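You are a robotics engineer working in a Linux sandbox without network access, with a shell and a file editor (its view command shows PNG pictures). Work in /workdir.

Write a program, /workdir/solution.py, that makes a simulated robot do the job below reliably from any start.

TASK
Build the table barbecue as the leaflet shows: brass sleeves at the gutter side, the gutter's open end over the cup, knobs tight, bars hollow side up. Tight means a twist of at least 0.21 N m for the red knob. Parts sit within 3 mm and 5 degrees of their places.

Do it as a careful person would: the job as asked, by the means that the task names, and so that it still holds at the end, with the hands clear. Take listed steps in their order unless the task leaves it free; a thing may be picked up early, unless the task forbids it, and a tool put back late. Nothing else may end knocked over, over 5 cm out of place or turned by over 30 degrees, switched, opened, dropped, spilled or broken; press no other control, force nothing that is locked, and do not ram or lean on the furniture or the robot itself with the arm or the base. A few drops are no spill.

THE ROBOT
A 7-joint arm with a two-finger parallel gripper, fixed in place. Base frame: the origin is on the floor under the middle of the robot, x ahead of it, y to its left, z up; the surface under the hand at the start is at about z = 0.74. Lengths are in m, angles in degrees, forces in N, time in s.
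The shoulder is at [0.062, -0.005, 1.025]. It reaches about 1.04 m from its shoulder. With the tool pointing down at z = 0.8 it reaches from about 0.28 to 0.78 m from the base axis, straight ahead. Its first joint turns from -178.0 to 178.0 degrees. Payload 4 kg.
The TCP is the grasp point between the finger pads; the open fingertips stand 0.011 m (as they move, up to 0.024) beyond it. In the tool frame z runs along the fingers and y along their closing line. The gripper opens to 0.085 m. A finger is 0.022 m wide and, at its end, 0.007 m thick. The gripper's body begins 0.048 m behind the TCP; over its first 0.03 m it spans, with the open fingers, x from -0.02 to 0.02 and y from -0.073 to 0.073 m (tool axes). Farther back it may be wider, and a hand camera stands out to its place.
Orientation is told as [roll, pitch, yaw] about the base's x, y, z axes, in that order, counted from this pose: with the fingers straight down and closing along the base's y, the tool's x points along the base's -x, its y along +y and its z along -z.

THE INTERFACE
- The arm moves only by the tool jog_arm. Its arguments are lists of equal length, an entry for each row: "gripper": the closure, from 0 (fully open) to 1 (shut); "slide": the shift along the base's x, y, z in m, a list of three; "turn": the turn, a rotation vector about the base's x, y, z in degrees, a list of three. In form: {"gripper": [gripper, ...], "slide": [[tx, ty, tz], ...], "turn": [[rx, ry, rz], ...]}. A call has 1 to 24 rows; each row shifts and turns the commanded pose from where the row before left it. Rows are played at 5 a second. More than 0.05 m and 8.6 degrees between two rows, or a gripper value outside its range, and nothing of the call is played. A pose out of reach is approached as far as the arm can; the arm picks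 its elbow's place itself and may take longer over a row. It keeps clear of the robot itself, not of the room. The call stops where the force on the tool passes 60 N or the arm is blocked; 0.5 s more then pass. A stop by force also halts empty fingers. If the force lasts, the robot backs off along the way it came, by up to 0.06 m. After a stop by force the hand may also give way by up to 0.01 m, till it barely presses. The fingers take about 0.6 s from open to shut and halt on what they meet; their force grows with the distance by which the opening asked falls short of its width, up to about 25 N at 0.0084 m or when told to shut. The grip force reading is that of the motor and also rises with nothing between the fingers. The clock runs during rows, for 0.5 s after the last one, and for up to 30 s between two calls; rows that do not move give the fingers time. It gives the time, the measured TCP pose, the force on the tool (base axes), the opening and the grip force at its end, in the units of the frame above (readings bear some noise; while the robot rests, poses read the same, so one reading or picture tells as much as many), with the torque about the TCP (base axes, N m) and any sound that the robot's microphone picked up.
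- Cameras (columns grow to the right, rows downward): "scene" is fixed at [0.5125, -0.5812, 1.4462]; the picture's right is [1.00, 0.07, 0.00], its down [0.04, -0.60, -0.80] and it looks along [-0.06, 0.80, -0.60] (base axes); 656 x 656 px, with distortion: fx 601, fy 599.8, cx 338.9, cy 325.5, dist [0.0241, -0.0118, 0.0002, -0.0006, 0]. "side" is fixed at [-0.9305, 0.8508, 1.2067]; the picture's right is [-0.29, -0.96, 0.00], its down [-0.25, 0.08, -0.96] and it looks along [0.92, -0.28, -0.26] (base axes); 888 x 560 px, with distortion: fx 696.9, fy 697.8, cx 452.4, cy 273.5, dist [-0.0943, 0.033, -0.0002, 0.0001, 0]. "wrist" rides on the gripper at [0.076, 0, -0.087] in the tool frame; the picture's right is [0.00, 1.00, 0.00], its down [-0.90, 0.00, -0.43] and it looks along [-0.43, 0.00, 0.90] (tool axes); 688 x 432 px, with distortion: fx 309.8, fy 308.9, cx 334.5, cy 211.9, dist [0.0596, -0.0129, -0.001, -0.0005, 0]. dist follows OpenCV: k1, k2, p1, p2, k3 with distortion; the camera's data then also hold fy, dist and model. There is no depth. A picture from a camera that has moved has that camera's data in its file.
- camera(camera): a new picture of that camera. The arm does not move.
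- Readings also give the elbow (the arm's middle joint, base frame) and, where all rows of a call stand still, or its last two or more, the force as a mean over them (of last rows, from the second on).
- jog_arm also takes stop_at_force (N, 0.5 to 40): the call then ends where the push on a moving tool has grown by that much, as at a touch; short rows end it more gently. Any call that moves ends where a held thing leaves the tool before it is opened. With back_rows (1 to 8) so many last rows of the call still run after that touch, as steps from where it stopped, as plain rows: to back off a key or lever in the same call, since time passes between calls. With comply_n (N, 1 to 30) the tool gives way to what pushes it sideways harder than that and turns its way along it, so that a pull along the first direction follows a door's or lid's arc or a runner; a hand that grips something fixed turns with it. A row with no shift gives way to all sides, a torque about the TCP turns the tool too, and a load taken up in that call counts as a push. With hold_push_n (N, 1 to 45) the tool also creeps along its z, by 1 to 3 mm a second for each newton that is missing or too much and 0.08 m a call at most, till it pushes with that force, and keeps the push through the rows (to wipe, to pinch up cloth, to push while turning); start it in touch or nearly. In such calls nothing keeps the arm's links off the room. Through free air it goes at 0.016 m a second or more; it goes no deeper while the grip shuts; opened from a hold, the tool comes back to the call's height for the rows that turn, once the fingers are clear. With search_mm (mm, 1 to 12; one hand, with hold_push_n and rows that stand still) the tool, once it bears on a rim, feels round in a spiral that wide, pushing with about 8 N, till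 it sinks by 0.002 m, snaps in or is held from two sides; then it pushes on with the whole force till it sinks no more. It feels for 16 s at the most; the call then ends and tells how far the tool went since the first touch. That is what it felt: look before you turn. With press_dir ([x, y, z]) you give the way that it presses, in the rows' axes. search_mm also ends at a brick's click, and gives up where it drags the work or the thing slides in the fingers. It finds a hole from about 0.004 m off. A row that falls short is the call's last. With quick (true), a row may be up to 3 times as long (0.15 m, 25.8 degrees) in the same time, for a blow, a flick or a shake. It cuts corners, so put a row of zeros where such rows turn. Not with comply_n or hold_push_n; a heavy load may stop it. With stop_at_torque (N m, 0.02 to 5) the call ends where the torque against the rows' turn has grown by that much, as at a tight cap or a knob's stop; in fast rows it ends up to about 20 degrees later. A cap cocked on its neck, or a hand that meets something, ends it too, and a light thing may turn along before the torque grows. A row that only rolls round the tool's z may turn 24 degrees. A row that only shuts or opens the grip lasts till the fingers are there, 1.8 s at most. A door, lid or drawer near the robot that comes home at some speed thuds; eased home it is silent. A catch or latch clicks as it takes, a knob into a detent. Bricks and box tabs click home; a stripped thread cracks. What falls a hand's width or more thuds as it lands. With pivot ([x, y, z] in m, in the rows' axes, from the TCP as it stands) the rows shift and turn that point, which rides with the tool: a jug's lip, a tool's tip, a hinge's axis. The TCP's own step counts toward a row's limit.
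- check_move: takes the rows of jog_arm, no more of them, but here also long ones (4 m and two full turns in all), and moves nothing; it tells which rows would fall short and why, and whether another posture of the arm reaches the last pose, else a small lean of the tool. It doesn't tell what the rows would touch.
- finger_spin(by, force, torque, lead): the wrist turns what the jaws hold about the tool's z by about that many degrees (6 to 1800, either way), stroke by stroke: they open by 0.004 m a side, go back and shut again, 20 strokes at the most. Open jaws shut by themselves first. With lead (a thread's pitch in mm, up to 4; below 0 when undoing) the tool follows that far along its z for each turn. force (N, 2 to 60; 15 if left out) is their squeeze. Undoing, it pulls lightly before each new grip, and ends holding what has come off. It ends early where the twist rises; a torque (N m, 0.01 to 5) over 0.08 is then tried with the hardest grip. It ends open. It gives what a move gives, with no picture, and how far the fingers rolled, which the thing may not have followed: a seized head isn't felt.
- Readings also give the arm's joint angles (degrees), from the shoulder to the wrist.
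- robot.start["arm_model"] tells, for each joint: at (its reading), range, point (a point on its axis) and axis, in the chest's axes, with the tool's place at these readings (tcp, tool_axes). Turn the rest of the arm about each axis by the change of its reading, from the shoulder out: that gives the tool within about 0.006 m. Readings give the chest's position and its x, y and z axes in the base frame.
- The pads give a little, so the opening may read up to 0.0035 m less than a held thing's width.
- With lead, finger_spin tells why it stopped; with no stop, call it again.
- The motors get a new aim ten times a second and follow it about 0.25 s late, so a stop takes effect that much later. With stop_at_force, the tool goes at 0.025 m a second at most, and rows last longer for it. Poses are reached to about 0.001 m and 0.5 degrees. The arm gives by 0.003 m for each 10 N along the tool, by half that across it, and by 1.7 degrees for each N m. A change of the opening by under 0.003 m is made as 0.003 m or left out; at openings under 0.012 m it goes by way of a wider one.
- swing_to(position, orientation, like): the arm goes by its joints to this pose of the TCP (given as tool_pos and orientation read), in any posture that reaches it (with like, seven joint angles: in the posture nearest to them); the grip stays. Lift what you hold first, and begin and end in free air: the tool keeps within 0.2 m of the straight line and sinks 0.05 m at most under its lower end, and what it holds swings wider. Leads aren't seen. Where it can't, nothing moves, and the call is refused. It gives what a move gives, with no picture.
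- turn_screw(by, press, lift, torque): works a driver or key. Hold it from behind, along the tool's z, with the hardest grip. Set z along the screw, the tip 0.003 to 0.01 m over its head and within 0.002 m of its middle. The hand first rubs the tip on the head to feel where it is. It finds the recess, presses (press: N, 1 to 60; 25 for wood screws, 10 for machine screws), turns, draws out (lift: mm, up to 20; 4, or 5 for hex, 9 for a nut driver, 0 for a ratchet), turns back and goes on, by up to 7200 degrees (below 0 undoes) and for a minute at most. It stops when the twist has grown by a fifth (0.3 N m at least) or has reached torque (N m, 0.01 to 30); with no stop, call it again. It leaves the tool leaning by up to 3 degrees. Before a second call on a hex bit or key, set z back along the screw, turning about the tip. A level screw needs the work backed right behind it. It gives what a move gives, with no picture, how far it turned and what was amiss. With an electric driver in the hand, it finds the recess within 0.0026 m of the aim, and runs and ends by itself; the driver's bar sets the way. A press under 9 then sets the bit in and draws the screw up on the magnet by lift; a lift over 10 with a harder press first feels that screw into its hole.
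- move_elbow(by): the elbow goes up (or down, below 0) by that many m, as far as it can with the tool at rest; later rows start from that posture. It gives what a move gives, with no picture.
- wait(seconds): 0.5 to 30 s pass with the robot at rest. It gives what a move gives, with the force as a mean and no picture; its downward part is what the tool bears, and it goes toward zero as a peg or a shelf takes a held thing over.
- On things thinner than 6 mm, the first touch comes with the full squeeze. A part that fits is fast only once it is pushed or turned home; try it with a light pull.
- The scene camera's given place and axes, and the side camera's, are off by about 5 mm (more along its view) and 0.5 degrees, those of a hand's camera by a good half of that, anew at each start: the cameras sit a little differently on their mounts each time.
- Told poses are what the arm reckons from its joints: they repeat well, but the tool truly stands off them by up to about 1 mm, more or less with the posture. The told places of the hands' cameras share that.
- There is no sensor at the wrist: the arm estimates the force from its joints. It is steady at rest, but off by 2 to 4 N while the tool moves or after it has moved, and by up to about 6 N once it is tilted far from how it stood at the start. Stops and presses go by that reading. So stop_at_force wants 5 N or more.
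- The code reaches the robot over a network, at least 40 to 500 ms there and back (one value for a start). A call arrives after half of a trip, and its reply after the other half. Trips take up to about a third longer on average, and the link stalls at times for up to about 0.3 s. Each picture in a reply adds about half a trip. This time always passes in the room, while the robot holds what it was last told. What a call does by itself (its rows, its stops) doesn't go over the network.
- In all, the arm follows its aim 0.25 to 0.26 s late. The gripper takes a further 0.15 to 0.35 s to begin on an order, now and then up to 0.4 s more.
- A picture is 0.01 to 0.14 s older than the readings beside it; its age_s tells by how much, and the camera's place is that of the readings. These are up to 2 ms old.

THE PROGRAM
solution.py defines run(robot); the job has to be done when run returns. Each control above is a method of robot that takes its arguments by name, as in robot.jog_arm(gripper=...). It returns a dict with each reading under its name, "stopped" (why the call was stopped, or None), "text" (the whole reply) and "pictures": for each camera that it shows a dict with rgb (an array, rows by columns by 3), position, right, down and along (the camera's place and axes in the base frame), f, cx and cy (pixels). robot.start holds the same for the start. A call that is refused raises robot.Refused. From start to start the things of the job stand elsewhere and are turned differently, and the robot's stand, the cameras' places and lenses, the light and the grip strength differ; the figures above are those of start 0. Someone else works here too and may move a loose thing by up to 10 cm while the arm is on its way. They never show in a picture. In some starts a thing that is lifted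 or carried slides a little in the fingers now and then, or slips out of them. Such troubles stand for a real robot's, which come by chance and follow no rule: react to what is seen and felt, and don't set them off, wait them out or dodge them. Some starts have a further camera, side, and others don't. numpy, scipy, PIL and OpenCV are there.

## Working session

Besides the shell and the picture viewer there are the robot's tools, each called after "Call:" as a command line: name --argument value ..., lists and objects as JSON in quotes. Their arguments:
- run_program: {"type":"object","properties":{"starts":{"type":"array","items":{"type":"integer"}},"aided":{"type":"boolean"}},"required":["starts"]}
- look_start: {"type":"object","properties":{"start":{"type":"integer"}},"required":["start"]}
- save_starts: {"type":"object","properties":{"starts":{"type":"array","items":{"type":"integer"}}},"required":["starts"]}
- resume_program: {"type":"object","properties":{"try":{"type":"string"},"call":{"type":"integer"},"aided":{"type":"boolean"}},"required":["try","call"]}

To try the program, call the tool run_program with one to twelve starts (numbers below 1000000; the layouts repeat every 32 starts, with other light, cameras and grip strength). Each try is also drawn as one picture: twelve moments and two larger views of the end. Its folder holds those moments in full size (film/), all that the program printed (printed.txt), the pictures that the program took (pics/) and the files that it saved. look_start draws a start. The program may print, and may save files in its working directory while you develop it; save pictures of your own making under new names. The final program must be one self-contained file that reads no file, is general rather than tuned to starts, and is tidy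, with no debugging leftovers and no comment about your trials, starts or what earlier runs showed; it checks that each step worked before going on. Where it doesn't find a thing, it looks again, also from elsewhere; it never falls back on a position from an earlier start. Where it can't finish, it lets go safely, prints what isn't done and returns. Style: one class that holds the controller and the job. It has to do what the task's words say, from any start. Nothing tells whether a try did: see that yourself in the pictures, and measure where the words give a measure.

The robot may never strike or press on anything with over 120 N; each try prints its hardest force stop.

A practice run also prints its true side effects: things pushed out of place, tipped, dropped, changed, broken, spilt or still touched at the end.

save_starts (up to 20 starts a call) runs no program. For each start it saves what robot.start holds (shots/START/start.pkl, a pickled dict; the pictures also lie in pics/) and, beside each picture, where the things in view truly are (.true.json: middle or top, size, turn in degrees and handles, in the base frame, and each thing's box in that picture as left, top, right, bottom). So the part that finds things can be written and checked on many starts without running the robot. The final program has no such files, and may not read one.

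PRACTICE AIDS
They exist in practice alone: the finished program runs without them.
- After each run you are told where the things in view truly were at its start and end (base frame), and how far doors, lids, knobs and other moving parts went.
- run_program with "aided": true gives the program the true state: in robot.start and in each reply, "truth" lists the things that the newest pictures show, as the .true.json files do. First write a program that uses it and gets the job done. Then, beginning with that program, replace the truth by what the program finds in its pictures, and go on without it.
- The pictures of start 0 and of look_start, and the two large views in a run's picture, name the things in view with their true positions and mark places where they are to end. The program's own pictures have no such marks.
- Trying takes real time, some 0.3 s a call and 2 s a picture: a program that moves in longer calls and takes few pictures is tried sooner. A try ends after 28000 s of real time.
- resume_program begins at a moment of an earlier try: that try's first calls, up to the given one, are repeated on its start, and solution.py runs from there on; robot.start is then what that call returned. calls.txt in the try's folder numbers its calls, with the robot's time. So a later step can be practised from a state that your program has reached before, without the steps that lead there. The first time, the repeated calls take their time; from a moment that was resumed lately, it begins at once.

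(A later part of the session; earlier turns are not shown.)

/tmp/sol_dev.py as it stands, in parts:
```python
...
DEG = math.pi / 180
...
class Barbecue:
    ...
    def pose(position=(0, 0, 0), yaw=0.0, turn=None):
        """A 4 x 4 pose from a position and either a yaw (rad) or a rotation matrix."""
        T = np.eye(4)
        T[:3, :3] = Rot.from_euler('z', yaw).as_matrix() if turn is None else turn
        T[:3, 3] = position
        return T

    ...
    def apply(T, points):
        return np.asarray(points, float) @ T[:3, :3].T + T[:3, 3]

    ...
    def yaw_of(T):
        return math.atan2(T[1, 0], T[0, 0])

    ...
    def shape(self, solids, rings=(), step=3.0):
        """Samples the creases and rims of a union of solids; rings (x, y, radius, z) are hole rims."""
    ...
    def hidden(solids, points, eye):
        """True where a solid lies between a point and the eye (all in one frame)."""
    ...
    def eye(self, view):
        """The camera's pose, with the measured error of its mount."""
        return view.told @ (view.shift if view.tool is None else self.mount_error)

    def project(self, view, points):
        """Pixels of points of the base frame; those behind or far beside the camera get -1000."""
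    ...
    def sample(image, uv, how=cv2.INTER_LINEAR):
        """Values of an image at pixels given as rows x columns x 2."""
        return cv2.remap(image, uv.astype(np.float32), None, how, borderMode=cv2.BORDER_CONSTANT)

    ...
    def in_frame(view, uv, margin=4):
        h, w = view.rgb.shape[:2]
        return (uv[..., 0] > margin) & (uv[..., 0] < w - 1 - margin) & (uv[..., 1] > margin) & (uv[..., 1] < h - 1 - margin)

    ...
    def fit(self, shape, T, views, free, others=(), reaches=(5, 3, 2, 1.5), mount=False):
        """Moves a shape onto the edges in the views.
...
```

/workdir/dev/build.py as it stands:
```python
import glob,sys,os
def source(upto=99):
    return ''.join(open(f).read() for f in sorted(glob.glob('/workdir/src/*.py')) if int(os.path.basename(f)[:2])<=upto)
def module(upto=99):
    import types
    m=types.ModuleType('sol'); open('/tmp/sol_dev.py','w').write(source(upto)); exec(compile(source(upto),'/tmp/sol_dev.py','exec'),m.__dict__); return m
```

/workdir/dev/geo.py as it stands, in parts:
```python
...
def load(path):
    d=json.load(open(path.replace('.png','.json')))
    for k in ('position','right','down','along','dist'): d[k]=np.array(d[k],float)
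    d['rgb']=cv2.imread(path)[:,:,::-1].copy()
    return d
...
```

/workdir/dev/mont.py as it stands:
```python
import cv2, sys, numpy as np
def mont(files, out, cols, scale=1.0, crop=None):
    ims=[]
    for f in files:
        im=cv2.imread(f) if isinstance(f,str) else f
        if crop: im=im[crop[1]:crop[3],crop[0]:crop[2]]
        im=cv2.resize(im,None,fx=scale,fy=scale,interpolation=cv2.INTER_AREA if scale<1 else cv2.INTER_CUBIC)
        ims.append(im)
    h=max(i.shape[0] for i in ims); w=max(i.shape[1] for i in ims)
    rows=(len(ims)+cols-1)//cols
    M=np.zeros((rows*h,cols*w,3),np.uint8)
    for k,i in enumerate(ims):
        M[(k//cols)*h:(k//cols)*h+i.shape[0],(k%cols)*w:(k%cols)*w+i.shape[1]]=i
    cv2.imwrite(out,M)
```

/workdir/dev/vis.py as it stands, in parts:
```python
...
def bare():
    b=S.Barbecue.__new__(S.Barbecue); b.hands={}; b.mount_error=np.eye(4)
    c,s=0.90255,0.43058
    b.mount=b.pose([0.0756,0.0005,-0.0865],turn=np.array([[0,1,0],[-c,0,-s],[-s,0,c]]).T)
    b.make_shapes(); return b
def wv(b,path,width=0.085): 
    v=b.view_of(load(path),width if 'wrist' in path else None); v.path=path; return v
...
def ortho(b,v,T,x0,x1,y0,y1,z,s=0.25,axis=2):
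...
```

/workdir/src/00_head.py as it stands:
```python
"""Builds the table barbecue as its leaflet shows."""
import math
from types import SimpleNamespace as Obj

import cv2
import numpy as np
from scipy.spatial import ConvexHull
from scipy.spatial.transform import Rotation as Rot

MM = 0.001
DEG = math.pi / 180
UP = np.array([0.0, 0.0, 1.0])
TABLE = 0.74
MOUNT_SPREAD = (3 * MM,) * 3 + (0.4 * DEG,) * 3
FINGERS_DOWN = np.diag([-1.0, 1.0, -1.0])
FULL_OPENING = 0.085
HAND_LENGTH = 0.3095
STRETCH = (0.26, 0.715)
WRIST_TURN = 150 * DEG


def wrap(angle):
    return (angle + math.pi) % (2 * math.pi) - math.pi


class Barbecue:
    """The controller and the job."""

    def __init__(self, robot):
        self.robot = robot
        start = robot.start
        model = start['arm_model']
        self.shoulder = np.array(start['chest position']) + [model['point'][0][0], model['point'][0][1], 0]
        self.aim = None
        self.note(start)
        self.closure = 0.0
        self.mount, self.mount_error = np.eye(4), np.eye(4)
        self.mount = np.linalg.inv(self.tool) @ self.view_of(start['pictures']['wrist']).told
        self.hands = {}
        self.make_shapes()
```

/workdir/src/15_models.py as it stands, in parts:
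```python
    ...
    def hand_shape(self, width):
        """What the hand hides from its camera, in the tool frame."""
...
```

View /workdir/v/b.png

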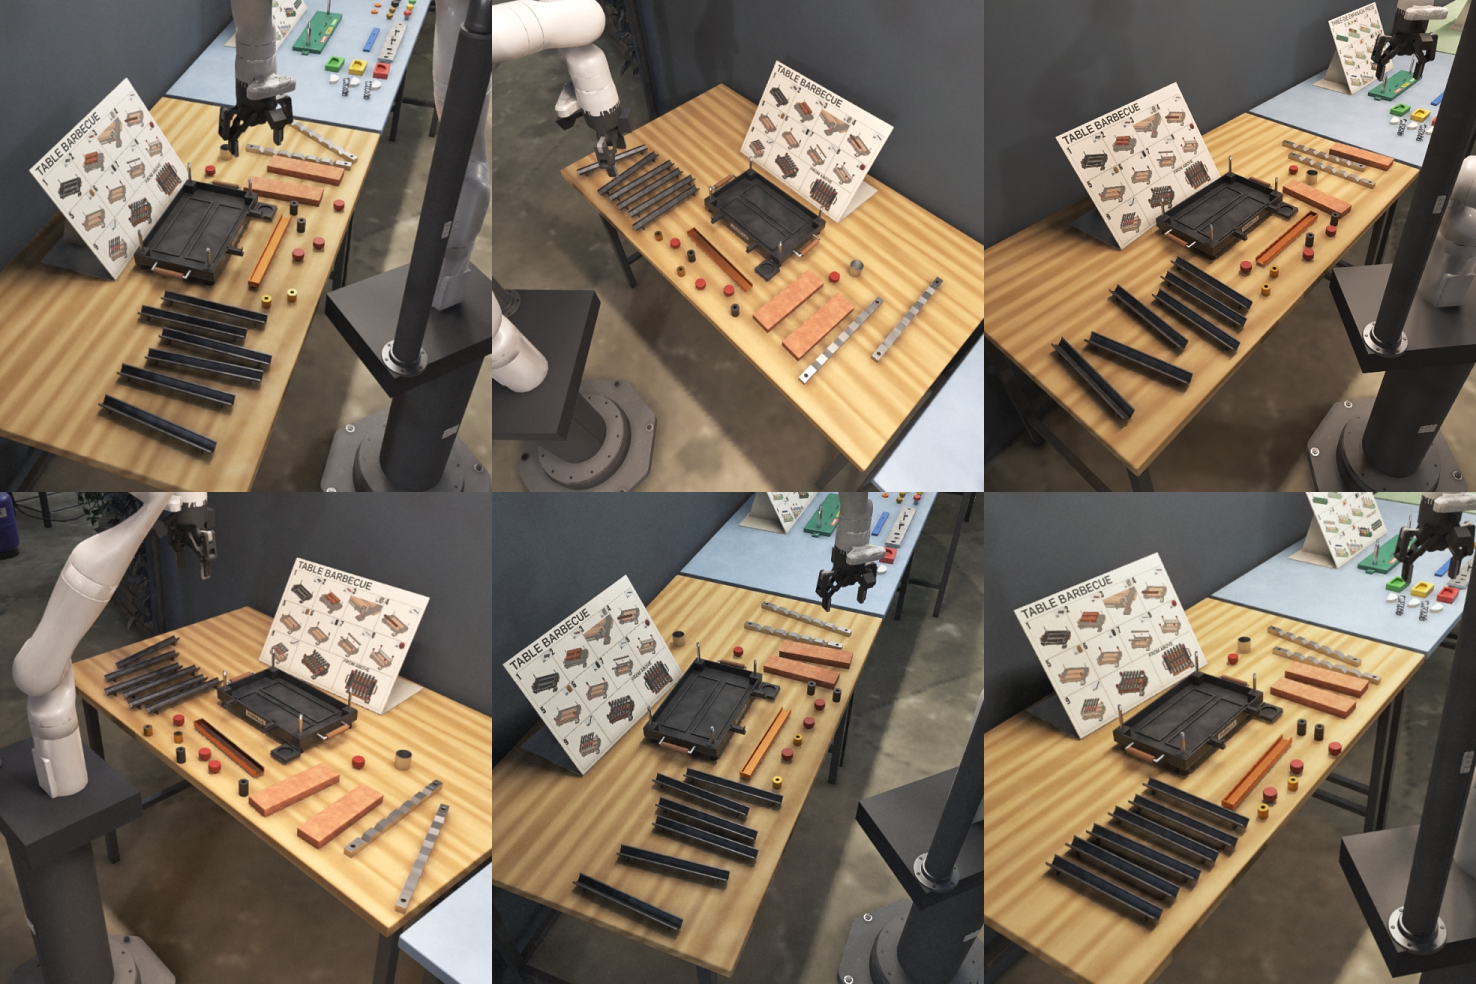

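```bash
cd /workdir && cat > dev/c1.py <<'EOF'
from vis import *
b=bare()
NAMES={'firebrick':'brick','fat cup':'cup','fat gutter':'gutter','notched rail':'rail','short brass sleeve':'brass sleeve','long black sleeve':'black sleeve','grill bar':'bar'}
def truth(s):
    d={}
    for f in glob.glob('/workdir/shots/%d/pics/*.true.json'%(s%32)):
        for t in json.load(open(f))['things']:
            if t['name'] in NAMES: d[(t['name'],round(t['centre'][0],3),round(t['centre'][1],3))]=t
    return [(NAMES[t['name']],b.pose([t['centre'][0],t['centre'][1],0.74],(t['yaw']+(90 if t['name']=='grill bar' else 0))*DEG)) for t in d.values()]
if __name__=='__main__':
    P=np.full((2,700,700,3),255,np.uint8)
    col={'brick':(90,130,220),'cup':(255,0,255),'gutter':(0,128,255),'rail':(255,150,0),'brass sleeve':(0,200,200),'black sleeve':(0,160,0),'bar':(0,0,0)}
    fs=[(s,'/workdir/shots/%d/pics/000_wrist.png'%s) for s in range(32)]+[(s,f) for s in (2,9,13,27) for f in sorted(glob.glob('/workdir/runs/009_start%d/pics/*wrist.png'%s))[1:7]]
    for s,f in fs:
        v=wv(b,f); lg=np.log(v.rgb+8)
        a,c=lg[...,0]-lg[...,1],lg[...,1]-lg[...,2]
        w=(a>0.1)&(a<0.45)&(c>0.35)&(c<1.0)&(v.rgb[...,0]>90)
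        if w.sum()<500: print(s,'no wood'); continue
        wood=np.median(lg[w],0); 
        if 'shots' in f: print(s,np.round(np.exp(wood)-8),round(wood[0]-wood[1],2),round(wood[1]-wood[2],2),np.percentile(a[w],[5,95]).round(2),np.percentile(c[w],[5,95]).round(2),w.mean().round(2))
        for k,T in truth(s):
            sh=b.shapes[k]; r=np.random.rand(25,3); p=(sh.low+(sh.high-sh.low)*r)*[.7,.7,1]; p[:,2]=sh.high[2]
            p=b.apply(T,p); uv=b.project(v,p); ok=b.in_frame(v,uv)&(uv[:,1]<250)
            if not ok.any(): continue
            q=b.sample(lg,uv[ok][None])[0]-wood
            for x in q:
                cv2.circle(P[0],(int(250+(x[0]-x[1])*400),int(350-(x[1]-x[2])*350)),1,col[k],-1)
                cv2.circle(P[1],(int(550+x[1]*200),int(350-(x[1]-x[2])*350)),1,col[k],-1)
    for i in range(-10,11):
        cv2.line(P[0],(250+i*40,345),(250+i*40,355),(0,0,255));cv2.line(P[0],(245,350+i*35),(255,350+i*35),(0,0,255)); cv2.line(P[1],(550+i*100,345),(550+i*100,355),(0,0,255))
    cv2.imwrite('/workdir/v/a.png',np.hstack(P))
EOF
cd dev && python3 c1.py
```

```text
0 [201. 163. 107.] 0.2 0.4 [0.15 0.29] [0.35 0.47] 0.19
1 [173. 135.  88.] 0.24 0.39 [0.17 0.29] [0.35 0.45] 0.25
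2 [173. 124.  75.] 0.32 0.46 [0.24 0.37] [0.37 0.51] 0.35
3 [178. 133.  83.] 0.27 0.44 [0.19 0.33] [0.36 0.49] 0.29
4 [192. 141.  88.] 0.29 0.44 [0.22 0.34] [0.37 0.5 ] 0.28
5 [203. 149.  95.] 0.29 0.42 [0.2  0.36] [0.36 0.47] 0.37
6 [197. 152.  98.] 0.25 0.41 [0.19 0.3 ] [0.36 0.46] 0.28
7 [233. 180. 115.] 0.25 0.42 [0.17 0.36] [0.36 0.49] 0.22
8 [221. 147.  83.] 0.39 0.53 [0.33 0.44] [0.44 0.58] 0.22
9 [208. 158.  99.] 0.27 0.44 [0.16 0.34] [0.36 0.5 ] 0.43
10 [209. 159. 100.] 0.26 0.43 [0.18 0.32] [0.36 0.49] 0.31
11 [174. 140.  91.] 0.21 0.4 [0.15 0.27] [0.36 0.45] 0.23
12 [182. 139.  91.] 0.26 0.39 [0.2  0.32] [0.35 0.44] 0.19
13 [162. 124.  79.] 0.25 0.41 [0.19 0.3 ] [0.36 0.46] 0.3
14 [163. 130.  84.] 0.21 0.41 [0.16 0.27] [0.36 0.45] 0.28
15 [181. 133.  84.] 0.29 0.43 [0.23 0.35] [0.37 0.49] 0.27
16 [202. 151.  94.] 0.28 0.45 [0.19 0.4 ] [0.37 0.51] 0.32
17 [208. 161. 102.] 0.25 0.42 [0.18 0.34] [0.36 0.48] 0.25
18 [193. 146.  95.] 0.27 0.4 [0.21 0.32] [0.36 0.44] 0.27
19 [197. 160. 101.] 0.2 0.43 [0.12 0.29] [0.36 0.49] 0.31
20 [178. 141.  91.] 0.22 0.41 [0.16 0.3 ] [0.36 0.46] 0.28
21 [208. 169. 110.] 0.2 0.41 [0.13 0.29] [0.35 0.46] 0.22
22 [234. 181. 114.] 0.25 0.44 [0.17 0.36] [0.36 0.5 ] 0.23
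23 [211. 162. 103.] 0.25 0.43 [0.18 0.32] [0.36 0.48] 0.29
24 [187. 141.  84.] 0.27 0.48 [0.18 0.33] [0.37 0.53] 0.38
25 [187. 149.  94.] 0.21 0.44 [0.13 0.32] [0.36 0.49] 0.35
26 [185. 147.  94.] 0.21 0.42 [0.15 0.34] [0.36 0.48] 0.24
27 [181. 156. 101.] 0.14 0.41 [0.1  0.33] [0.36 0.56] 0.14
28 [161. 117.  73.] 0.3 0.43 [0.2  0.36] [0.36 0.48] 0.37
29 [193. 142.  90.] 0.29 0.43 [0.22 0.35] [0.36 0.48] 0.29
30 [171. 126.  76.] 0.28 0.47 [0.2 0.4] [0.4  0.52] 0.29
31 [191. 145.  92.] 0.26 0.42 [0.18 0.34] [0.36 0.48] 0.29
```

View /workdir/v/a.png

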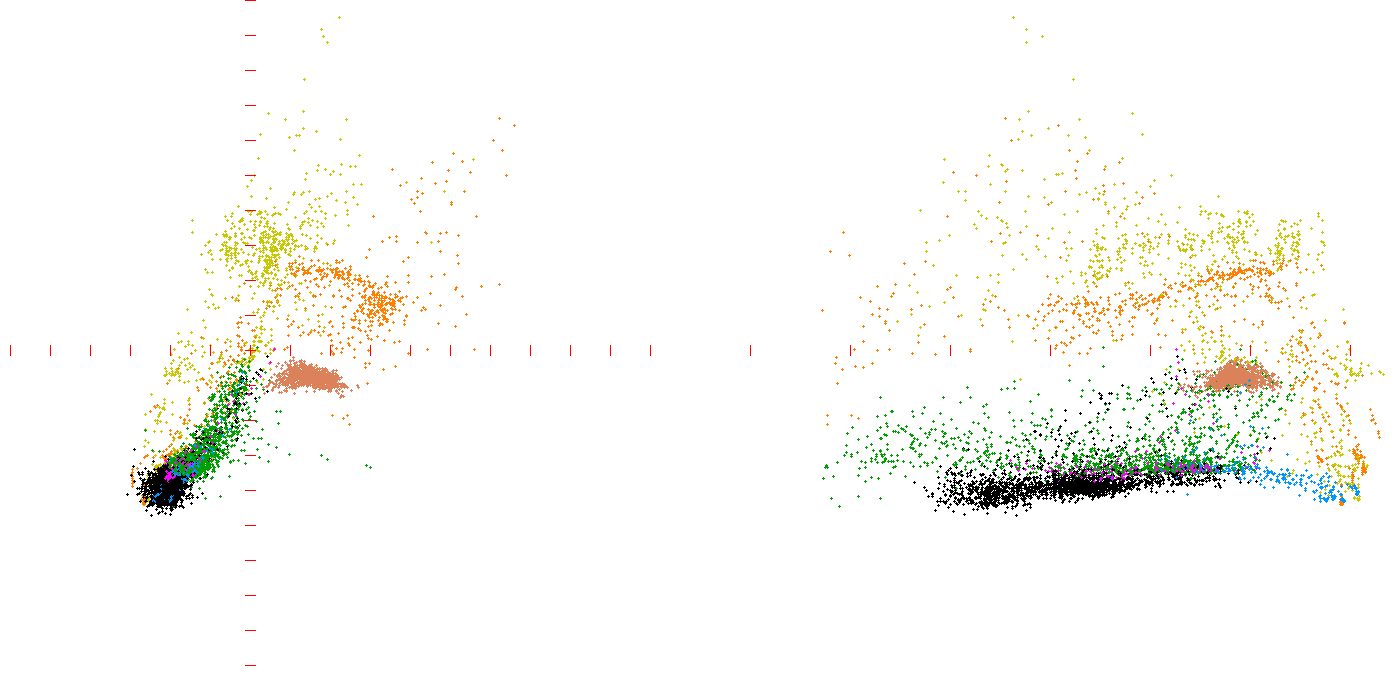

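```bash
cd /workdir && cat dev/reach.py && cat > src/30_find.py <<'EOF'
    # ------------------------------------------------------------------ finding

    def tints(self, view):
        """For each pixel, how likely it is to show each of the TINTS."""
        if not hasattr(view, 'tints'):
            logs = np.log(view.rgb + 8)
            chroma = logs[..., :2] - logs[..., 1:]
            a, c = chroma[..., 0], chroma[..., 1]
            wood = (view.rgb[..., 0] > 100) & (c > 0.28) & (c < 0.65) & (c - a > 0.05) & (c - a < 0.33)
            camera = view.tool is None
            if wood.mean() > 0.1 or (camera not in self.wood and wood.any()):
                self.wood[camera] = np.median(chroma[wood], axis=0)
            chroma = chroma - self.wood.get(camera, np.float32([0.25, 0.43]))
            odds = {name: (1 + ((chroma - np.float32(tint)) ** 2).sum(-1) / (6 * size ** 2)) ** -4 / size ** 2
                    for name, (tint, size) in TINTS.items()}
            total = sum(odds.values())
            view.tints = {name: value / total for name, value in odds.items()}
        return view.tints

    def clear_pixels(self, view):
        """1 for the pixels that the hand doesn't cover."""
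        h, w = view.rgb.shape[:2]
        if view.tool is None:
            return np.ones((h, w), np.float32)
        hand = self.hand_shape(view.width)
        if not hasattr(hand, 'clear'):
            grid = np.stack(np.meshgrid(np.arange(2.0, w, 4), np.arange(2.0, h, 4)), -1)
            lens = np.array([[view.focal[0], 0, view.centre[0]], [0, view.focal[1], view.centre[1]], [0, 0, 1]])
            rays = cv2.undistortPoints(grid.reshape(-1, 1, 2), lens, view.dist)[:, 0]
            points = self.apply(self.mount, 0.3 * np.c_[rays, np.ones(len(rays))])
            clear = ~self.hidden(hand.solids, points, self.mount[:3, 3]).reshape(grid.shape[:2])
            hand.clear = cv2.resize(cv2.erode(clear.astype(np.float32), np.ones((3, 3))), (w, h))
        return hand.clear

    def tint_map(self, kind, views, ground):
        """How much the columns over points of the table look like a kind of part; steep views count most."""
        total, weights = np.zeros(ground.shape[:2], np.float32), np.zeros(ground.shape[:2], np.float32)
        for view in views:
            both = np.dstack([self.tints(view)[KINDS[kind].tint], self.clear_pixels(view)])
            tint, clear = np.min([self.sample(both, self.project(view, ground + z * MM * UP))
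                                  for z in KINDS[kind].levels], axis=0).transpose(2, 0, 1)
            rays = self.eye(view)[:3, 3] - ground
            weight = clear * (rays[..., 2] ** 2 / (rays ** 2).sum(-1)) ** 3
            total += weight * tint
            weights += weight
        return np.where(weights > 1e-3, total / np.maximum(weights, 1e-3), 0.3).astype(np.float32)

    @staticmethod
    def stencil(kind, yaw):
        """A filter that gives 1 for a kind's footprint with bare table around it."""
        length, width = KINDS[kind].size
        n = math.ceil((math.hypot(length, width) / 2 + 16) * MM / CELL)
        X, Y = np.meshgrid(*[np.arange(-n, n + 1) * CELL / MM] * 2)
        x, y = np.abs(X * math.cos(yaw) + Y * math.sin(yaw)), np.abs(Y * math.cos(yaw) - X * math.sin(yaw))
        out = np.hypot(x, y) - width / 2 if length == width else np.maximum(x - length / 2, y - width / 2)
        stress = 1 + 2 * (x > length / 2 - 10)
        inside, band = np.clip(0.5 - out / 2, 0, 1) * stress, np.clip(4 - np.abs(out - 6), 0, 1) * stress
        return (inside / inside.sum() - band / band.sum()).astype(np.float32)

    def candidates(self, kind, views, frame, xs, ys, count):
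        """The poses within xs and ys (m, in a level frame) where the colours suit a kind of part best."""
        margin = KINDS[kind].size[0] * MM / 2 + 0.02
        X, Y = np.meshgrid(*[np.arange(low - margin, high + margin, CELL) for low, high in (xs, ys)])
        ground = self.apply(frame, np.dstack([X, Y, np.zeros_like(X)]))
        tint = self.tint_map(kind, views, ground)
        best, turn = np.full(X.shape, -1.0), np.zeros(X.shape)
        for yaw in [0.0] if KINDS[kind].round else np.arange(0, 180, 2.5) * DEG:
            score = cv2.filter2D(tint, -1, self.stencil(kind, yaw))
            turn[score > best] = yaw
            best = np.maximum(best, score)
        best[(X < xs[0]) | (X > xs[1]) | (Y < ys[0]) | (Y > ys[1])] = -1
        found = []
        while len(found) < count and best.max() > 0.12:
            at = np.unravel_index(best.argmax(), best.shape)
            found.append(Obj(pose=frame @ self.pose([X[at], Y[at], 0], turn[at]), score=best[at]))
            dx, dy, c, s = X - X[at], Y - Y[at], math.cos(turn[at]), math.sin(turn[at])
            length, width = np.array(KINDS[kind].size) * MM
            best[(np.abs(dx * c + dy * s) < 0.7 * length) & (np.abs(dy * c - dx * s) < 0.7 * width)] = -1
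        return found

EOF
python3 - <<'EOF'
import re
s=open('/workdir/src/00_head.py').read()
s=s.replace('''WRIST_TURN = 150 * DEG
''','''WRIST_TURN = 150 * DEG
CELL = 2.5 * MM

# Colours as log(red / green) and log(green / blue), counted from the table's wood, with their spread.
TINTS = {'wood': ((0.0, 0.0), 0.045), 'grey': ((-0.19, -0.35), 0.09), 'clay': ((0.16, -0.08), 0.045),
         'red': ((0.7, -0.3), 0.17), 'copper': ((0.27, 0.18), 0.1), 'brass': ((0.03, 0.32), 0.1)}

# For each kind: how many there are, its colour, its footprint (mm) and two heights (mm) at which it fills that.
KINDS = {
    'base': Obj(count=1, tint='grey', size=(300, 190), levels=(22, 46), round=False),
    'brick': Obj(count=2, tint='clay', size=(200, 55), levels=(2, 20), round=False),
    'gutter': Obj(count=1, tint='copper', size=(250, 26), levels=(4, 18), round=False),
    'bar': Obj(count=6, tint='grey', size=(230, 24), levels=(15, 21), round=False),
    'rail': Obj(count=2, tint='grey', size=(300, 18), levels=(3, 11), round=False),
    'knob': Obj(count=4, tint='red', size=(26, 26), levels=(4, 20), round=True),
    'cup': Obj(count=1, tint='grey', size=(34, 34), levels=(32, 34), round=True),
    'brass sleeve': Obj(count=2, tint='brass', size=(21, 21), levels=(5, 20), round=True),
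    'black sleeve': Obj(count=2, tint='grey', size=(21, 21), levels=(5, 30), round=True)}
''')
s=s.replace("self.hands = {}","self.hands, self.wood = {}, {}")
open('/workdir/src/00_head.py','w').write(s)
s=open('/workdir/dev/vis.py').read()
s=s.replace("b.hands={};","b.hands={}; b.wood={};")
open('/workdir/dev/vis.py','w').write(s)
EOF
cat > dev/c2.py <<'EOF'
from c1 import *
import time
out={}
for s in range(32):
    b=bare(); t0=time.time()
    st=pickle.load(open('/workdir/shots/%d/start.pkl'%s,'rb'))
    m=st['arm_model']; sh=np.array(st['chest position'])+[m['point'][0][0],m['point'][0][1],0]
    v=wv(b,'/workdir/shots/%d/pics/000_scene.png'%s)
    C=b.candidates('base',[v],b.pose([0,0,0.74]),(0.1,0.9),(-0.5,0.9),3)
    R=[]
    for c in C[:2]:
        for flip in (0,np.pi):
            f=b.fit(b.shapes['base'],c.pose@b.pose(yaw=flip),[v],[.02,.02,.004,.005,.005,.05],reaches=(6,4,3,2,1.5)); R.append((f.share,c.score,f.pose))
    R.sort(key=lambda r:-r[0]); T=R[0][2]; out[s]=T
    posts=b.apply(T,[[x,y,0] for x in (-.135,.135) for y in (-.08,.08)])
    print(s,np.round([c.score for c in C],2),np.round([r[0] for r in R],2),T[:3,3].round(3),round(b.yaw_of(T)/DEG,1),sh.round(3),np.linalg.norm((posts-sh)[:,:2],axis=1).round(3),round(time.time()-t0,1))
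pickle.dump(out,open('/workdir/v/bases.pkl','wb'))
EOF
cd dev && python3 c2.py
```

```text
from geo import *
for s in range(32):
    th=json.load(open(f'shots/{s}/pics/000_scene.true.json'))['things']
    d=pickle.load(open(f'shots/{s}/start.pkl','rb'))
    sh=np.array(d['arm_model']['point'][0][:2])
    out=[]
    for t in th:
        c=np.array(t['centre'][:2])-sh; r=np.linalg.norm(c)
        if r>0.69 or r<0.3:
            a=np.radians(t['yaw']+(90 if t['name']=='grill bar' else 0)); u=np.array([np.cos(a),np.sin(a)]); L=max(t['size'])/2
            ne=min(np.linalg.norm(c+u*L),np.linalg.norm(c-u*L))
            out.append('%s %.2f/%.2f'%(t['name'].split()[-1][:4],r,ne))
    bars=[t for t in th if t['name']=='grill bar']; gap=[]
    for i,a in enumerate(bars):
        g=1
        for j,c in enumerate(bars):
            if i!=j:
                y=np.radians(c['yaw']); g=min(g,abs(np.dot(np.subtract(a['centre'],c['centre'])[:2],[np.cos(y),np.sin(y)]))-0.024)
        gap.append(int(g*1000))
    print(s,np.round(sh,3),', '.join(out),min(gap))
0 [0.62 0.33 0.32] [0.73 0.73 0.16 0.15] [0.491 0.488 0.74 ] -44.8 [ 0.06  -0.     1.025] [0.596 0.75  0.578 0.736] 1.2
1 [0.59 0.53 0.43] [0.71 0.64 0.07 0.06] [0.453 0.387 0.73 ] -44.9 [0.06  0.    1.025] [0.489 0.644 0.492 0.647] 1.2
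2 [0.83 0.45 0.37] [0.68 0.63 0.23 0.2 ] [0.492 0.5   0.736] -45.3 [0.06  0.    1.025] [0.609 0.763 0.585 0.744] 1.1
3 [0.82 0.48 0.37] [0.66 0.61 0.18 0.18] [0.593 0.463 0.739] -45.0 [ 0.06  -0.     1.025] [0.63  0.789 0.651 0.806] 1.1
4 [0.61 0.5  0.45] [0.72 0.66 0.1  0.1 ] [0.495 0.421 0.734] -44.8 [0.06  0.    1.025] [0.539 0.696 0.545 0.701] 1.1
5 [0.68 0.45 0.35] [0.68 0.62 0.15 0.14] [0.381 0.465 0.737] -45.0 [ 0.06  -0.     1.025] [0.532 0.679 0.477 0.637] 1.1
6 [0.56 0.48 0.42] [0.71 0.67 0.11 0.1 ] [0.384 0.464 0.749] -44.2 [0.06  0.    1.025] [0.529 0.677 0.48  0.64 ] 1.1
7 [0.8  0.51 0.46] [0.68 0.62 0.12 0.11] [0.564 0.498 0.737] -45.0 [0.06  0.    1.025] [0.642 0.8   0.644 0.801] 1.1
8 [0.66 0.46 0.39] [0.72 0.67 0.13 0.11] [0.479 0.577 0.736] -44.3 [ 0.06  -0.     1.025] [0.669 0.821 0.626 0.786] 1.3
9 [0.62 0.43 0.4 ] [0.66 0.64 0.06 0.06] [ 0.604 -0.109  0.735] -90.3 [0.06  0.    1.025] [0.466 0.626 0.524 0.67 ] 1.3
10 [0.63 0.42 0.33] [0.76 0.7  0.08 0.07] [0.525 0.457 0.725] -45.0 [0.06  0.    1.025] [0.587 0.744 0.589 0.746] 1.6
11 [0.78 0.43 0.39] [0.75 0.69 0.09 0.09] [0.539 0.528 0.744] -44.6 [ 0.06  -0.     1.025] [0.654 0.809 0.641 0.799] 1.1
12 [0.62 0.45 0.38] [0.7  0.65 0.07 0.06] [0.524 0.395 0.737] -44.5 [0.06  0.    1.025] [0.533 0.692 0.56  0.713] 1.1
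13 [0.66 0.51 0.42] [0.72 0.65 0.09 0.09] [0.566 0.427 0.746] -44.9 [0.06  0.    1.025] [0.585 0.744 0.611 0.765] 1.1
14 [0.58 0.45 0.38] [0.44 0.39 0.1  0.09] [0.509 0.377 0.74 ] -41.0 [0.06  0.    1.025] [0.501 0.661 0.548 0.697] 1.1
15 [0.58 0.46 0.44] [0.45 0.38 0.13 0.13] [0.526 0.494 0.731] -44.2 [0.06  0.    1.025] [0.617 0.773 0.612 0.769] 1.2
16 [0.64 0.48 0.46] [0.44 0.37 0.13 0.12] [0.537 0.514 0.737] -49.1 [0.06  0.    1.025] [0.652 0.805 0.619 0.779] 1.1
17 [0.56 0.47 0.41] [0.3  0.3  0.18 0.17] [0.626 0.382 0.74 ] 136.1 [0.06  0.    1.025] [0.798 0.65  0.748 0.588] 1.2
18 [0.69 0.47 0.4 ] [0.64 0.54 0.11 0.1 ] [0.532 0.45  0.743] -44.8 [ 0.06  -0.     1.025] [0.584 0.741 0.592 0.748] 1.2
19 [0.67 0.43 0.4 ] [0.73 0.67 0.24 0.24] [0.455 0.534 0.733] -44.5 [ 0.06  -0.     1.025] [0.621 0.772 0.58  0.739] 1.2
20 [0.75 0.47 0.46] [0.46 0.44 0.15 0.14] [0.535 0.449 0.735] -43.8 [0.06  0.    1.025] [0.582 0.74  0.597 0.751] 1.2
21 [0.73 0.5  0.47] [0.45 0.43 0.12 0.11] [0.518 0.413 0.738] 135.3 [ 0.06  -0.     1.025] [0.716 0.562 0.703 0.545] 1.2
22 [0.66 0.48 0.44] [0.67 0.61 0.11 0.09] [0.565 0.425 0.736] 135.1 [0.06  0.    1.025] [0.762 0.609 0.741 0.583] 1.1
23 [0.7  0.47 0.43] [0.76 0.71 0.13 0.13] [0.501 0.355 0.729] -44.7 [0.06  0.    1.025] [0.488 0.647 0.522 0.673] 1.1
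24 [0.82 0.47 0.39] [0.68 0.61 0.24 0.22] [0.603 0.373 0.729] -44.7 [0.06  0.    1.025] [0.567 0.727 0.624 0.772] 1.1
25 [0.62 0.47 0.41] [0.64 0.62 0.21 0.21] [0.485 0.486 0.731] -45.1 [0.06  0.    1.025] [0.592 0.746 0.571 0.73 ] 1.1
26 [0.66 0.49 0.45] [0.77 0.71 0.09 0.08] [0.563 0.498 0.737] -45.1 [0.06  0.    1.025] [0.642 0.799 0.642 0.799] 1.1
27 [0.61 0.42 0.35] [0.7  0.66 0.12 0.11] [0.558 0.359 0.748] -44.7 [0.06  0.    1.025] [0.526 0.686 0.576 0.725] 1.0
28 [0.83 0.49 0.37] [0.68 0.63 0.21 0.2 ] [0.527 0.389 0.74 ] -45.1 [0.06  0.    1.025] [0.531 0.69  0.558 0.711] 1.0
29 [0.75 0.49 0.41] [0.57 0.51 0.19 0.19] [0.434 0.499 0.746] -43.8 [0.06  0.    1.025] [0.579 0.73  0.542 0.701] 1.1
30 [0.74 0.47 0.41] [0.71 0.65 0.09 0.09] [0.462 0.397 0.741] -44.8 [ 0.06  -0.     1.025] [0.502 0.658 0.506 0.661] 1.1
31 [0.69 0.44 0.43] [0.68 0.63 0.09 0.08] [0.576 0.497 0.735] -45.4 [ 0.06  -0.     1.025] [0.649 0.806 0.652 0.809] 1.1
```

```bash
cd /workdir && cat > dev/c3.py <<'EOF'
from c1 import *
import time
bases=pickle.load(open('/workdir/v/bases.pkl','rb'))
for s in (2,9,13,27):
    b=bare(); t0=time.time()
    V=[wv(b,f) for f in sorted(glob.glob('/workdir/runs/009_start%d/pics/*wrist.png'%s))[1:]]
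    C=b.candidates('base',V[6:],bases[s]@b.pose([0,0,0.74-bases[s][2,3]]),(-.05,.05),(-.05,.05),1)
    T=C[0].pose; T=b.pose([*T[:2,3],0.74],b.yaw_of(T)); print(s,C[0].score,T[:3,3],b.yaw_of(T)/DEG)
    for flip in (np.pi,0):
        per=[b.fit(b.shapes['base'],T@b.pose(yaw=flip),[v],[.01,.01,.005,.01,.01,.03],reaches=(8,6,4,3,2)) for v in V[6:]]
        print([round(f.share,2) for f in per],[((f.pose[:3,3]-T[:3,3])*1000).round(1) for f in per])
    f=b.fit(b.shapes['base'],T,V[6:]+[V[2],V[5]],[.01,.01,.001,.001,.001,.03],reaches=(8,6,5,4,3,2,2,1.5),mount=True)
    T=f.pose; print(round(f.share,2),T[:3,3].round(4),b.yaw_of(T)/DEG,(b.mount_error[:3,3]*1000).round(1),S.Rot.from_matrix(b.mount_error[:3,:3]).as_rotvec(degrees=True).round(2),round(time.time()-t0,1))
    tr=truth(s)
    for k in list(S.KINDS)[1:]:
        t0=time.time()
        C=b.candidates(k,V,T,(-.75,.75),(-.4,.25),S.KINDS[k].count+3); t1=time.time()
        row=[]
        for c in C:
            vs=sorted(V,key=lambda v:np.linalg.norm(b.eye(v)[:2,3]-c.pose[:2,3]))[:4]
            f=b.fit(b.shapes[k],c.pose,vs,[.005,.005,0,0,0,0 if S.KINDS[k].round else .03],[(b.shapes['base'],T)],reaches=(4,3,2))
            d=[np.linalg.norm(P[:2,3]-f.pose[:2,3]) for kk,P in tr if kk==k]
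            row.append('%.2f/%.2f/%d(%s)'%(c.score,f.share,f.seen,'%.0f'%(min(d)*1000) if d else '%.2f %.2f'%tuple(f.pose[:2,3])))
        print('  ',k,' '.join(row),round(t1-t0,1),round(time.time()-t1,1))
EOF
cd dev && python3 c3.py
```

```text
2 0.6709184050559998 [0.49589232 0.49687328 0.74      ] -42.84757087454434
[np.float64(0.52), np.float64(0.56), np.float64(0.72), np.float64(0.72), np.float64(0.54)] [array([-4.6, -5.3, -0.4]), array([-3.8, -1.4, -1.7]), array([-1.8,  3.1,  1.8]), array([3.6, 0.1, 1.4]), array([ 1.6, -1.8, -4.3])]
[np.float64(0.57), np.float64(0.54), np.float64(0.8), np.float64(0.79), np.float64(0.57)] [array([-4.6, -5.2, -0.4]), array([-2.5, -2.4, -2.2]), array([-1.8,  3.1,  1.8]), array([3.6, 0.2, 1.4]), array([ 2.2, -3.4, -3. ])]
0.78 [0.4944 0.4943 0.7401] -44.98143462446698 [3.  2.4 1.8] [-0.33  0.18 -0.19] 2.8
   brick 0.77/0.85/418(0) 0.77/0.82/622(2) 0.31/0.06/723(84) 0.31/0.03/632(45) 0.27/0.04/332(79) 1.1 0.2
   gutter 0.49/0.69/1792(1) 0.18/0.15/1724(20) 0.17/0.19/1835(19) 0.17/0.18/1441(177) 1.0 0.3
   bar 0.88/0.87/826(1) 0.88/0.89/1100(1) 0.85/0.76/1663(1) 0.80/0.69/1159(1) 0.77/0.93/1114(1) 0.74/0.94/1428(1) 0.72/0.45/1005(622) 0.72/0.55/814(735) 0.52/0.47/1955(287) 0.9 0.6
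   rail 0.91/0.81/519(1) 0.88/0.82/622(1) 0.59/0.28/519(934) 0.51/0.39/417(831) 0.50/0.36/1181(462) 1.2 0.2
   knob 0.79/0.73/224(0.28 0.29) 0.52/0.83/298(0.40 0.19) 0.51/0.79/226(0.66 0.35) 0.47/0.65/287(0.20 0.41) 0.15/0.10/21(0.31 0.93) 0.14/0.01/24(0.93 0.40) 0.2 0.1
   cup 0.90/0.69/166(1) 0.66/0.17/166(944) 0.63/0.24/116(830) 0.61/0.17/165(837) 0.2 0.1
   brass sleeve 0.57/0.91/347(1) 0.32/0.90/349(1) 0.18/0.15/425(107) 0.16/0.10/22(461) 0.15/0.14/15(687) 0.2 0.1
   black sleeve 0.74/0.27/128(575) 0.69/0.17/128(610) 0.63/0.23/174(412) 0.62/0.34/85(257) 0.61/0.35/83(268) 0.2 0.1
9 0.8573763370513916 [ 0.6018983  -0.10179353  0.74      ] -90.34559074277053
[np.float64(0.69), np.float64(0.71), np.float64(0.65), np.float64(0.63), np.float64(0.65)] [array([-2.6,  1.4, -2.6]), array([ 0.1,  1.7, -2.2]), array([ 1.2,  0. , -1.5]), array([-0.3, -2.1, -2.3]), array([-3. , -1.7, -3. ])]
[np.float64(0.73), np.float64(0.74), np.float64(0.72), np.float64(0.68), np.float64(0.71)] [array([-2.7,  1.3, -2.5]), array([ 0.1,  1.7, -2.2]), array([ 1.2, -0. , -1.5]), array([-0.3, -2. , -2.3]), array([-3. , -1.6, -2.9])]
0.7 [ 0.6003 -0.1016  0.7399] -90.03149697535517 [-0.4  1.9 -1.4] [-0.17  0.15 -0.27] 2.9
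   brick 0.78/0.65/444(2) 0.76/0.87/402(1) 0.36/0.13/391(91) 0.32/0.08/405(89) 0.27/0.06/441(67) 1.1 0.2
   gutter 0.63/0.72/1672(1) 0.18/0.29/1432(173) 0.18/0.13/1517(20) 0.17/0.15/1766(20) 1.0 0.3
   bar 0.92/0.76/1159(1) 0.87/0.49/1782(0) 0.83/0.77/1432(1) 0.77/0.82/1295(1) 0.75/0.72/1430(1) 0.74/0.34/1202(655) 0.73/0.76/1144(2) 0.71/0.55/824(743) 0.49/0.31/1548(306) 0.9 0.7
   rail 0.85/0.77/519(1) 0.85/0.82/560(2) 0.62/0.23/689(935) 0.55/0.35/1000(606) 0.54/0.25/870(862) 1.2 0.2
   knob 0.60/0.66/246(0.38 0.03) 0.60/0.72/337(0.34 -0.12) 0.57/0.78/334(0.58 -0.36) 0.57/0.82/338(0.33 -0.17) 0.16/0.01/34(0.29 0.30) 0.16/0.00/22(0.73 -0.66) 0.16/0.52/23(0.85 -0.18) 0.2 0.2
   cup 0.93/0.71/332(1) 0.64/0.19/132(837) 0.60/0.19/166(756) 0.59/0.12/276(825) 0.3 0.1
   brass sleeve 0.56/0.84/348(2) 0.52/0.91/342(2) 0.20/0.10/432(113) 0.16/0.34/16(536) 0.16/0.04/33(499) 0.2 0.1
   black sleeve 0.74/0.23/85(609) 0.70/0.14/223(484) 0.68/0.20/181(263) 0.67/0.22/157(428) 0.66/0.37/128(356) 0.2 0.1
13 0.8125786781311035 [0.5627796  0.42362931 0.74      ] -44.916102712040455
[np.float64(0.58), np.float64(0.78), np.float64(0.69), np.float64(0.72), np.float64(0.72)] [array([ 0.6, -0.8, -2.7]), array([ 1.3, -1.2, -5.9]), array([ 1.4,  2.3, -5.3]), array([ 2. ,  2.6, -4.5]), array([ 3.9,  1.5, -5.6])]
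[np.float64(0.76), np.float64(0.83), np.float64(0.77), np.float64(0.78), np.float64(0.75)] [array([ 3.3, -1.5, -4.8]), array([ 1.3, -1.2, -6. ]), array([ 1.4,  2.2, -5.4]), array([ 2. ,  2.6, -4.5]), array([ 4. ,  1.5, -5.6])]
0.77 [0.5649 0.4237 0.7398] -44.973156402298684 [ 1.7  0.7 -5.2] [-0.06  0.03 -0.12] 2.5
   brick 0.89/0.78/392(1) 0.85/0.87/441(1) 0.33/0.15/714(84) 0.32/0.05/619(43) 0.31/0.11/315(79) 1.0 0.1
   gutter 0.53/0.71/1831(3) 0.20/0.16/1816(20) 0.18/0.23/1601(180) 0.17/0.15/1938(20) 0.9 0.3
   bar 0.89/0.54/811(2) 0.83/0.67/1520(1) 0.83/0.91/1095(1) 0.81/0.82/1541(1) 0.79/0.69/1281(1) 0.76/0.44/1207(610) 0.75/0.94/1392(1) 0.73/0.59/812(704) 0.48/0.28/812(817) 0.8 0.6
   rail 0.93/0.83/514(0) 0.91/0.85/576(1) 0.55/0.21/530(954) 0.51/0.35/1214(608) 0.50/0.24/503(1004) 1.3 0.2
   knob 0.67/0.77/334(0.34 0.30) 0.57/0.73/337(0.42 0.21) 0.57/0.79/225(0.47 0.15) 0.56/0.77/200(0.76 0.25) 0.15/0.07/24(0.40 0.91) 0.14/0.00/24(0.97 0.31) 0.2 0.1
   cup 0.80/0.67/164(1) 0.67/0.26/131(892) 0.67/0.31/165(744) 0.62/0.17/166(818) 0.2 0.1
   brass sleeve 0.74/0.86/317(0) 0.54/0.92/347(1) 0.20/0.13/391(67) 0.19/0.15/408(83) 0.16/0.06/17(558) 0.2 0.1
   black sleeve 0.70/0.36/127(759) 0.66/0.32/128(337) 0.64/0.34/85(738) 0.62/0.27/171(612) 0.61/0.20/183(215) 0.2 0.1
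27 0.8212307691574097 [0.56548244 0.35158071 0.74      ] -44.69088522282588
[np.float64(0.65), np.float64(0.66), np.float64(0.62), np.float64(0.62), np.float64(0.63)] [array([ 2. ,  0.3, -2.6]), array([ 0.4, -0.4, -3.2]), array([-0.5,  1.5, -3.6]), array([-0.9,  2.2, -3.5]), array([ 1. ,  3. , -3.9])]
[np.float64(0.69), np.float64(0.71), np.float64(0.68), np.float64(0.67), np.float64(0.68)] [array([ 2. ,  0.3, -2.6]), array([ 0.4, -0.4, -3.2]), array([-0.5,  1.5, -3.6]), array([-1.1,  2.4, -3.5]), array([ 0.9,  3.1, -3.9])]
0.67 [0.5654 0.3528 0.7404] -44.99454215769758 [ 1.3  0.4 -4. ] [ 0.13 -0.15 -0.33] 2.7
   brick 0.68/0.81/427(2) 0.58/0.73/438(1) 0.28/0.20/500(81) 0.27/0.03/423(46) 0.15/0.05/347(44) 1.1 0.2
   gutter 0.54/0.70/1795(0) 0.18/0.12/1766(20) 0.17/0.13/1881(19) 0.16/0.18/1722(181) 0.9 0.3
   bar 0.90/0.41/1043(2) 0.87/0.80/1484(0) 0.78/0.59/1634(1) 0.78/0.79/2061(1) 0.76/0.68/1988(1) 0.75/0.89/1835(1) 0.74/0.30/984(609) 0.49/0.21/2368(305) 0.49/0.21/809(140) 0.8 0.7
   rail 0.95/0.75/610(0) 0.62/0.14/740(910) 0.52/0.77/519(1) 0.50/0.23/506(1011) 0.48/0.27/842(808) 1.1 0.2
   knob 0.66/0.63/260(0.29 0.22) 0.58/0.62/336(0.31 0.34) 0.55/0.84/338(0.74 0.18) 0.41/0.71/311(0.54 0.11) 0.17/0.26/19(0.77 0.50) 0.16/0.01/33(-0.17 0.56) 0.16/0.08/61(-0.00 0.37) 0.2 0.1
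   cup 0.88/0.66/449(1) 0.66/0.24/140(723) 0.60/0.08/159(855) 0.54/0.14/380(728) 0.2 0.1
   brass sleeve 0.62/0.88/440(0) 0.59/0.79/160(1) 0.17/0.00/16(514) 0.17/0.01/29(627) 0.17/0.11/399(65) 0.2 0.1
   black sleeve 0.72/0.18/127(671) 0.70/0.19/255(533) 0.63/0.29/82(236) 0.62/0.35/129(352) 0.62/0.16/176(229) 0.2 0.1
```

```bash
cd /workdir && cat > dev/c4.py <<'EOF'
from c1 import *
bases=pickle.load(open('/workdir/v/bases.pkl','rb'))
S.KINDS['table']=S.Obj(tint='wood',levels=(0,))
ims=[]
for s in (2,9,13,27):
    b=bare()
    V=[wv(b,f) for f in sorted(glob.glob('/workdir/runs/009_start%d/pics/*wrist.png'%s))[1:]]
    T=b.pose([*bases[s][:2,3],0.74],b.yaw_of(bases[s]))
    X,Y=np.meshgrid(np.arange(-.9,.9,.0025),np.arange(.5,-.45,-.0025))
    g=b.apply(T,np.dstack([X,Y,0*X]))
    m=b.tint_map('table',V,g); m2=b.tint_map('black sleeve',V,g); m3=b.tint_map('knob',V,g)+b.tint_map('brass sleeve',V,g)
    im=(np.dstack([m2,m*.6,m3]).clip(0,1)*255).astype(np.uint8)
    for x in range(-8,9): cv2.putText(im,str(x),(int((x/10+.9)/.0025)-4,12),0,.35,(255,255,255))
    for y in range(-4,5): cv2.putText(im,str(y),(2,int((.5-y/10)/.0025)+4),0,.35,(255,255,255))
    ims.append(im)
mont(ims,'/workdir/v/a.png',2)
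EOF
cd dev && python3 c4.py
```

```text
(no output)
```

View /workdir/v/a.png

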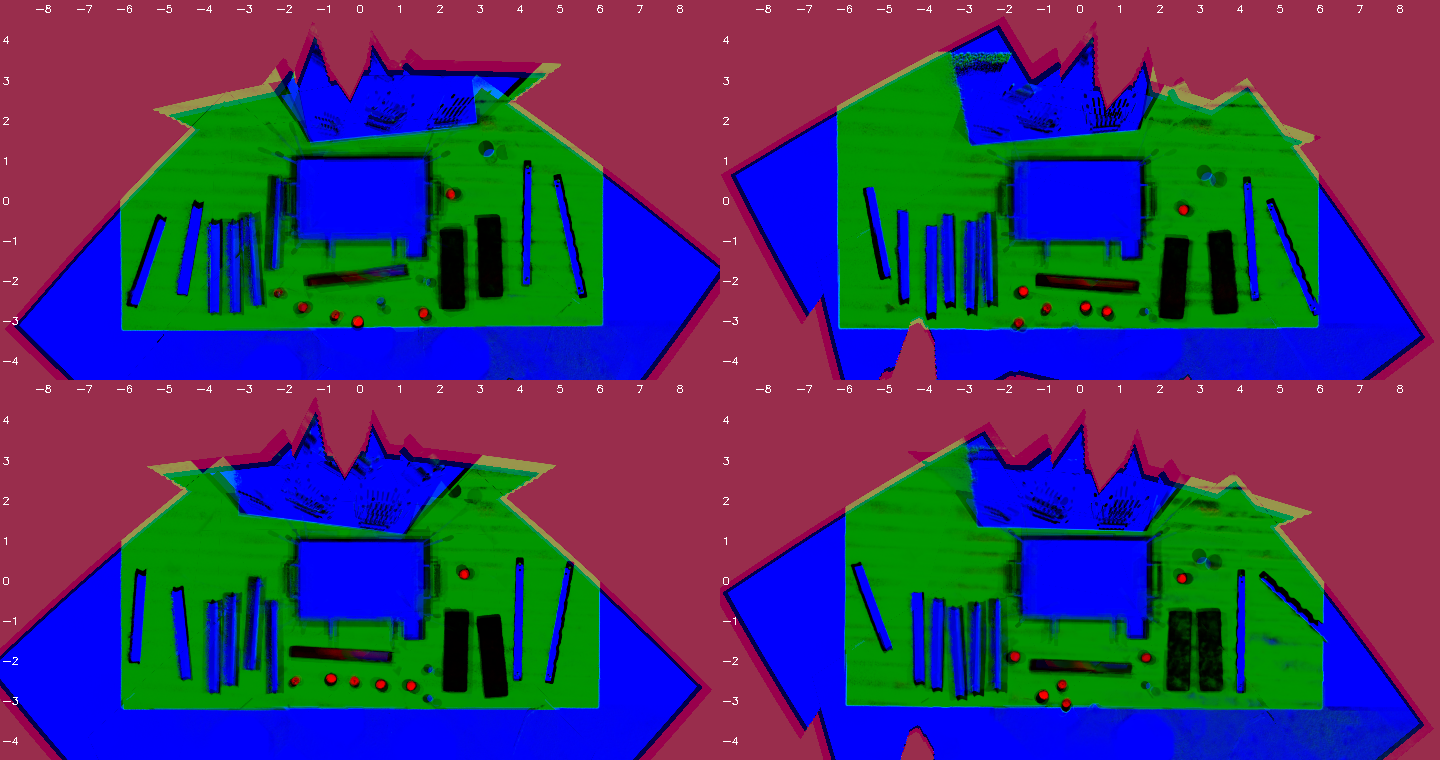

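```bash
cd /workdir && cat > dev/h1.py <<'EOF'
from c1 import *
ims=[]
bases=pickle.load(open('/workdir/v/bases.pkl','rb'))
rows=[]
for s in range(32):
    b=bare(); v=wv(b,'/workdir/shots/%d/pics/000_scene.png'%s); w=wv(b,'/workdir/shots/%d/pics/000_wrist.png'%s)
    e=b.apply(np.linalg.inv(w.tool),b.eye(v)[:3,3]); uv=b.project(v,b.apply(w.tool,[[0,0,-.2]]))[0]
    if uv[1]>5 and 40<uv[0]<620: rows.append((s,e,v,w))
    print(s,e.round(2),uv.round())
sel=sorted(rows,key=lambda r:-abs(r[1][1])/np.linalg.norm(r[1]))[:2]+sorted(rows,key=lambda r:-abs(r[1][0])/np.linalg.norm(r[1]))[:2]
for k,(s,e,v,w) in enumerate(sel):
    print(s,e)
    F=w.tool@b.pose(turn=np.diag([1,-1,-1.]))
    if k<2: ims.append(ortho(b,v,F,-110,130,-30,260,0,0.6,axis=1))
    else: ims.append(ortho(b,v,F,-120,120,-30,260,0,0.6,axis=0))
mont(ims,'/workdir/v/a.png',4)
EOF
cd dev && python3 h1.py | tail -38
```

```text
0 [-0.14 -0.81 -0.44] [280. 102.]
1 [ 0.97  0.47 -0.68] [339.  54.]
2 [-0.54 -0.66 -0.77] [138.  10.]
3 [-0.29 -0.72 -0.66] [136. 102.]
4 [ 0.88  0.51 -0.46] [536. -33.]
5 [ 0.79  0.52 -0.52] [340.   7.]
6 [ 1.08  0.53 -0.39] [583. -25.]
7 [-0.5  -0.56 -0.71] [ 87. 178.]
8 [ 1.12  0.53 -0.75] [624.  39.]
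9 [ 0.83 -1.18 -0.5 ] [244. -31.]
10 [-0.3  -1.19 -0.61] [222.  17.]
11 [ 0.67  0.41 -0.7 ] [659.  84.]
12 [ 1.1   0.37 -0.72] [575.  41.]
13 [ 1.08  0.72 -0.79] [484.  42.]
14 [-0.35 -1.26 -0.68] [166. -39.]
15 [ 0.94  0.3  -0.47] [546.  63.]
16 [ 1.03  0.57 -0.61] [473.  23.]
17 [ 0.81  0.58 -0.83] [481.  56.]
18 [ 0.94  0.61 -0.5 ] [478.  10.]
19 [ 0.77  0.42 -0.47] [453.   3.]
20 [ 1.    0.52 -0.93] [479.  50.]
21 [ 0.92  0.41 -0.51] [382.  16.]
22 [ 1.12  0.61 -0.5 ] [625. -36.]
23 [ 0.72  0.29 -0.62] [440. -57.]
24 [-0.56 -0.83 -1.03] [186.  17.]
25 [-0.01 -0.65 -0.7 ] [256. 185.]
26 [ 0.85  0.55 -0.35] [597. -29.]
27 [-0.19 -0.72 -0.56] [276.  73.]
28 [-0.39 -0.71 -0.61] [281. -46.]
29 [ 0.4   0.48 -0.45] [483.  80.]
30 [ 0.82  0.53 -0.67] [617.  65.]
31 [-0.34 -0.88 -0.91] [202. 112.]
0 [-0.13732029 -0.80871055 -0.44346159]
10 [-0.30467456 -1.19380181 -0.61388265]
15 [ 0.94027889  0.30002971 -0.46535864]
21 [ 0.9198854   0.41033029 -0.50796515]
```

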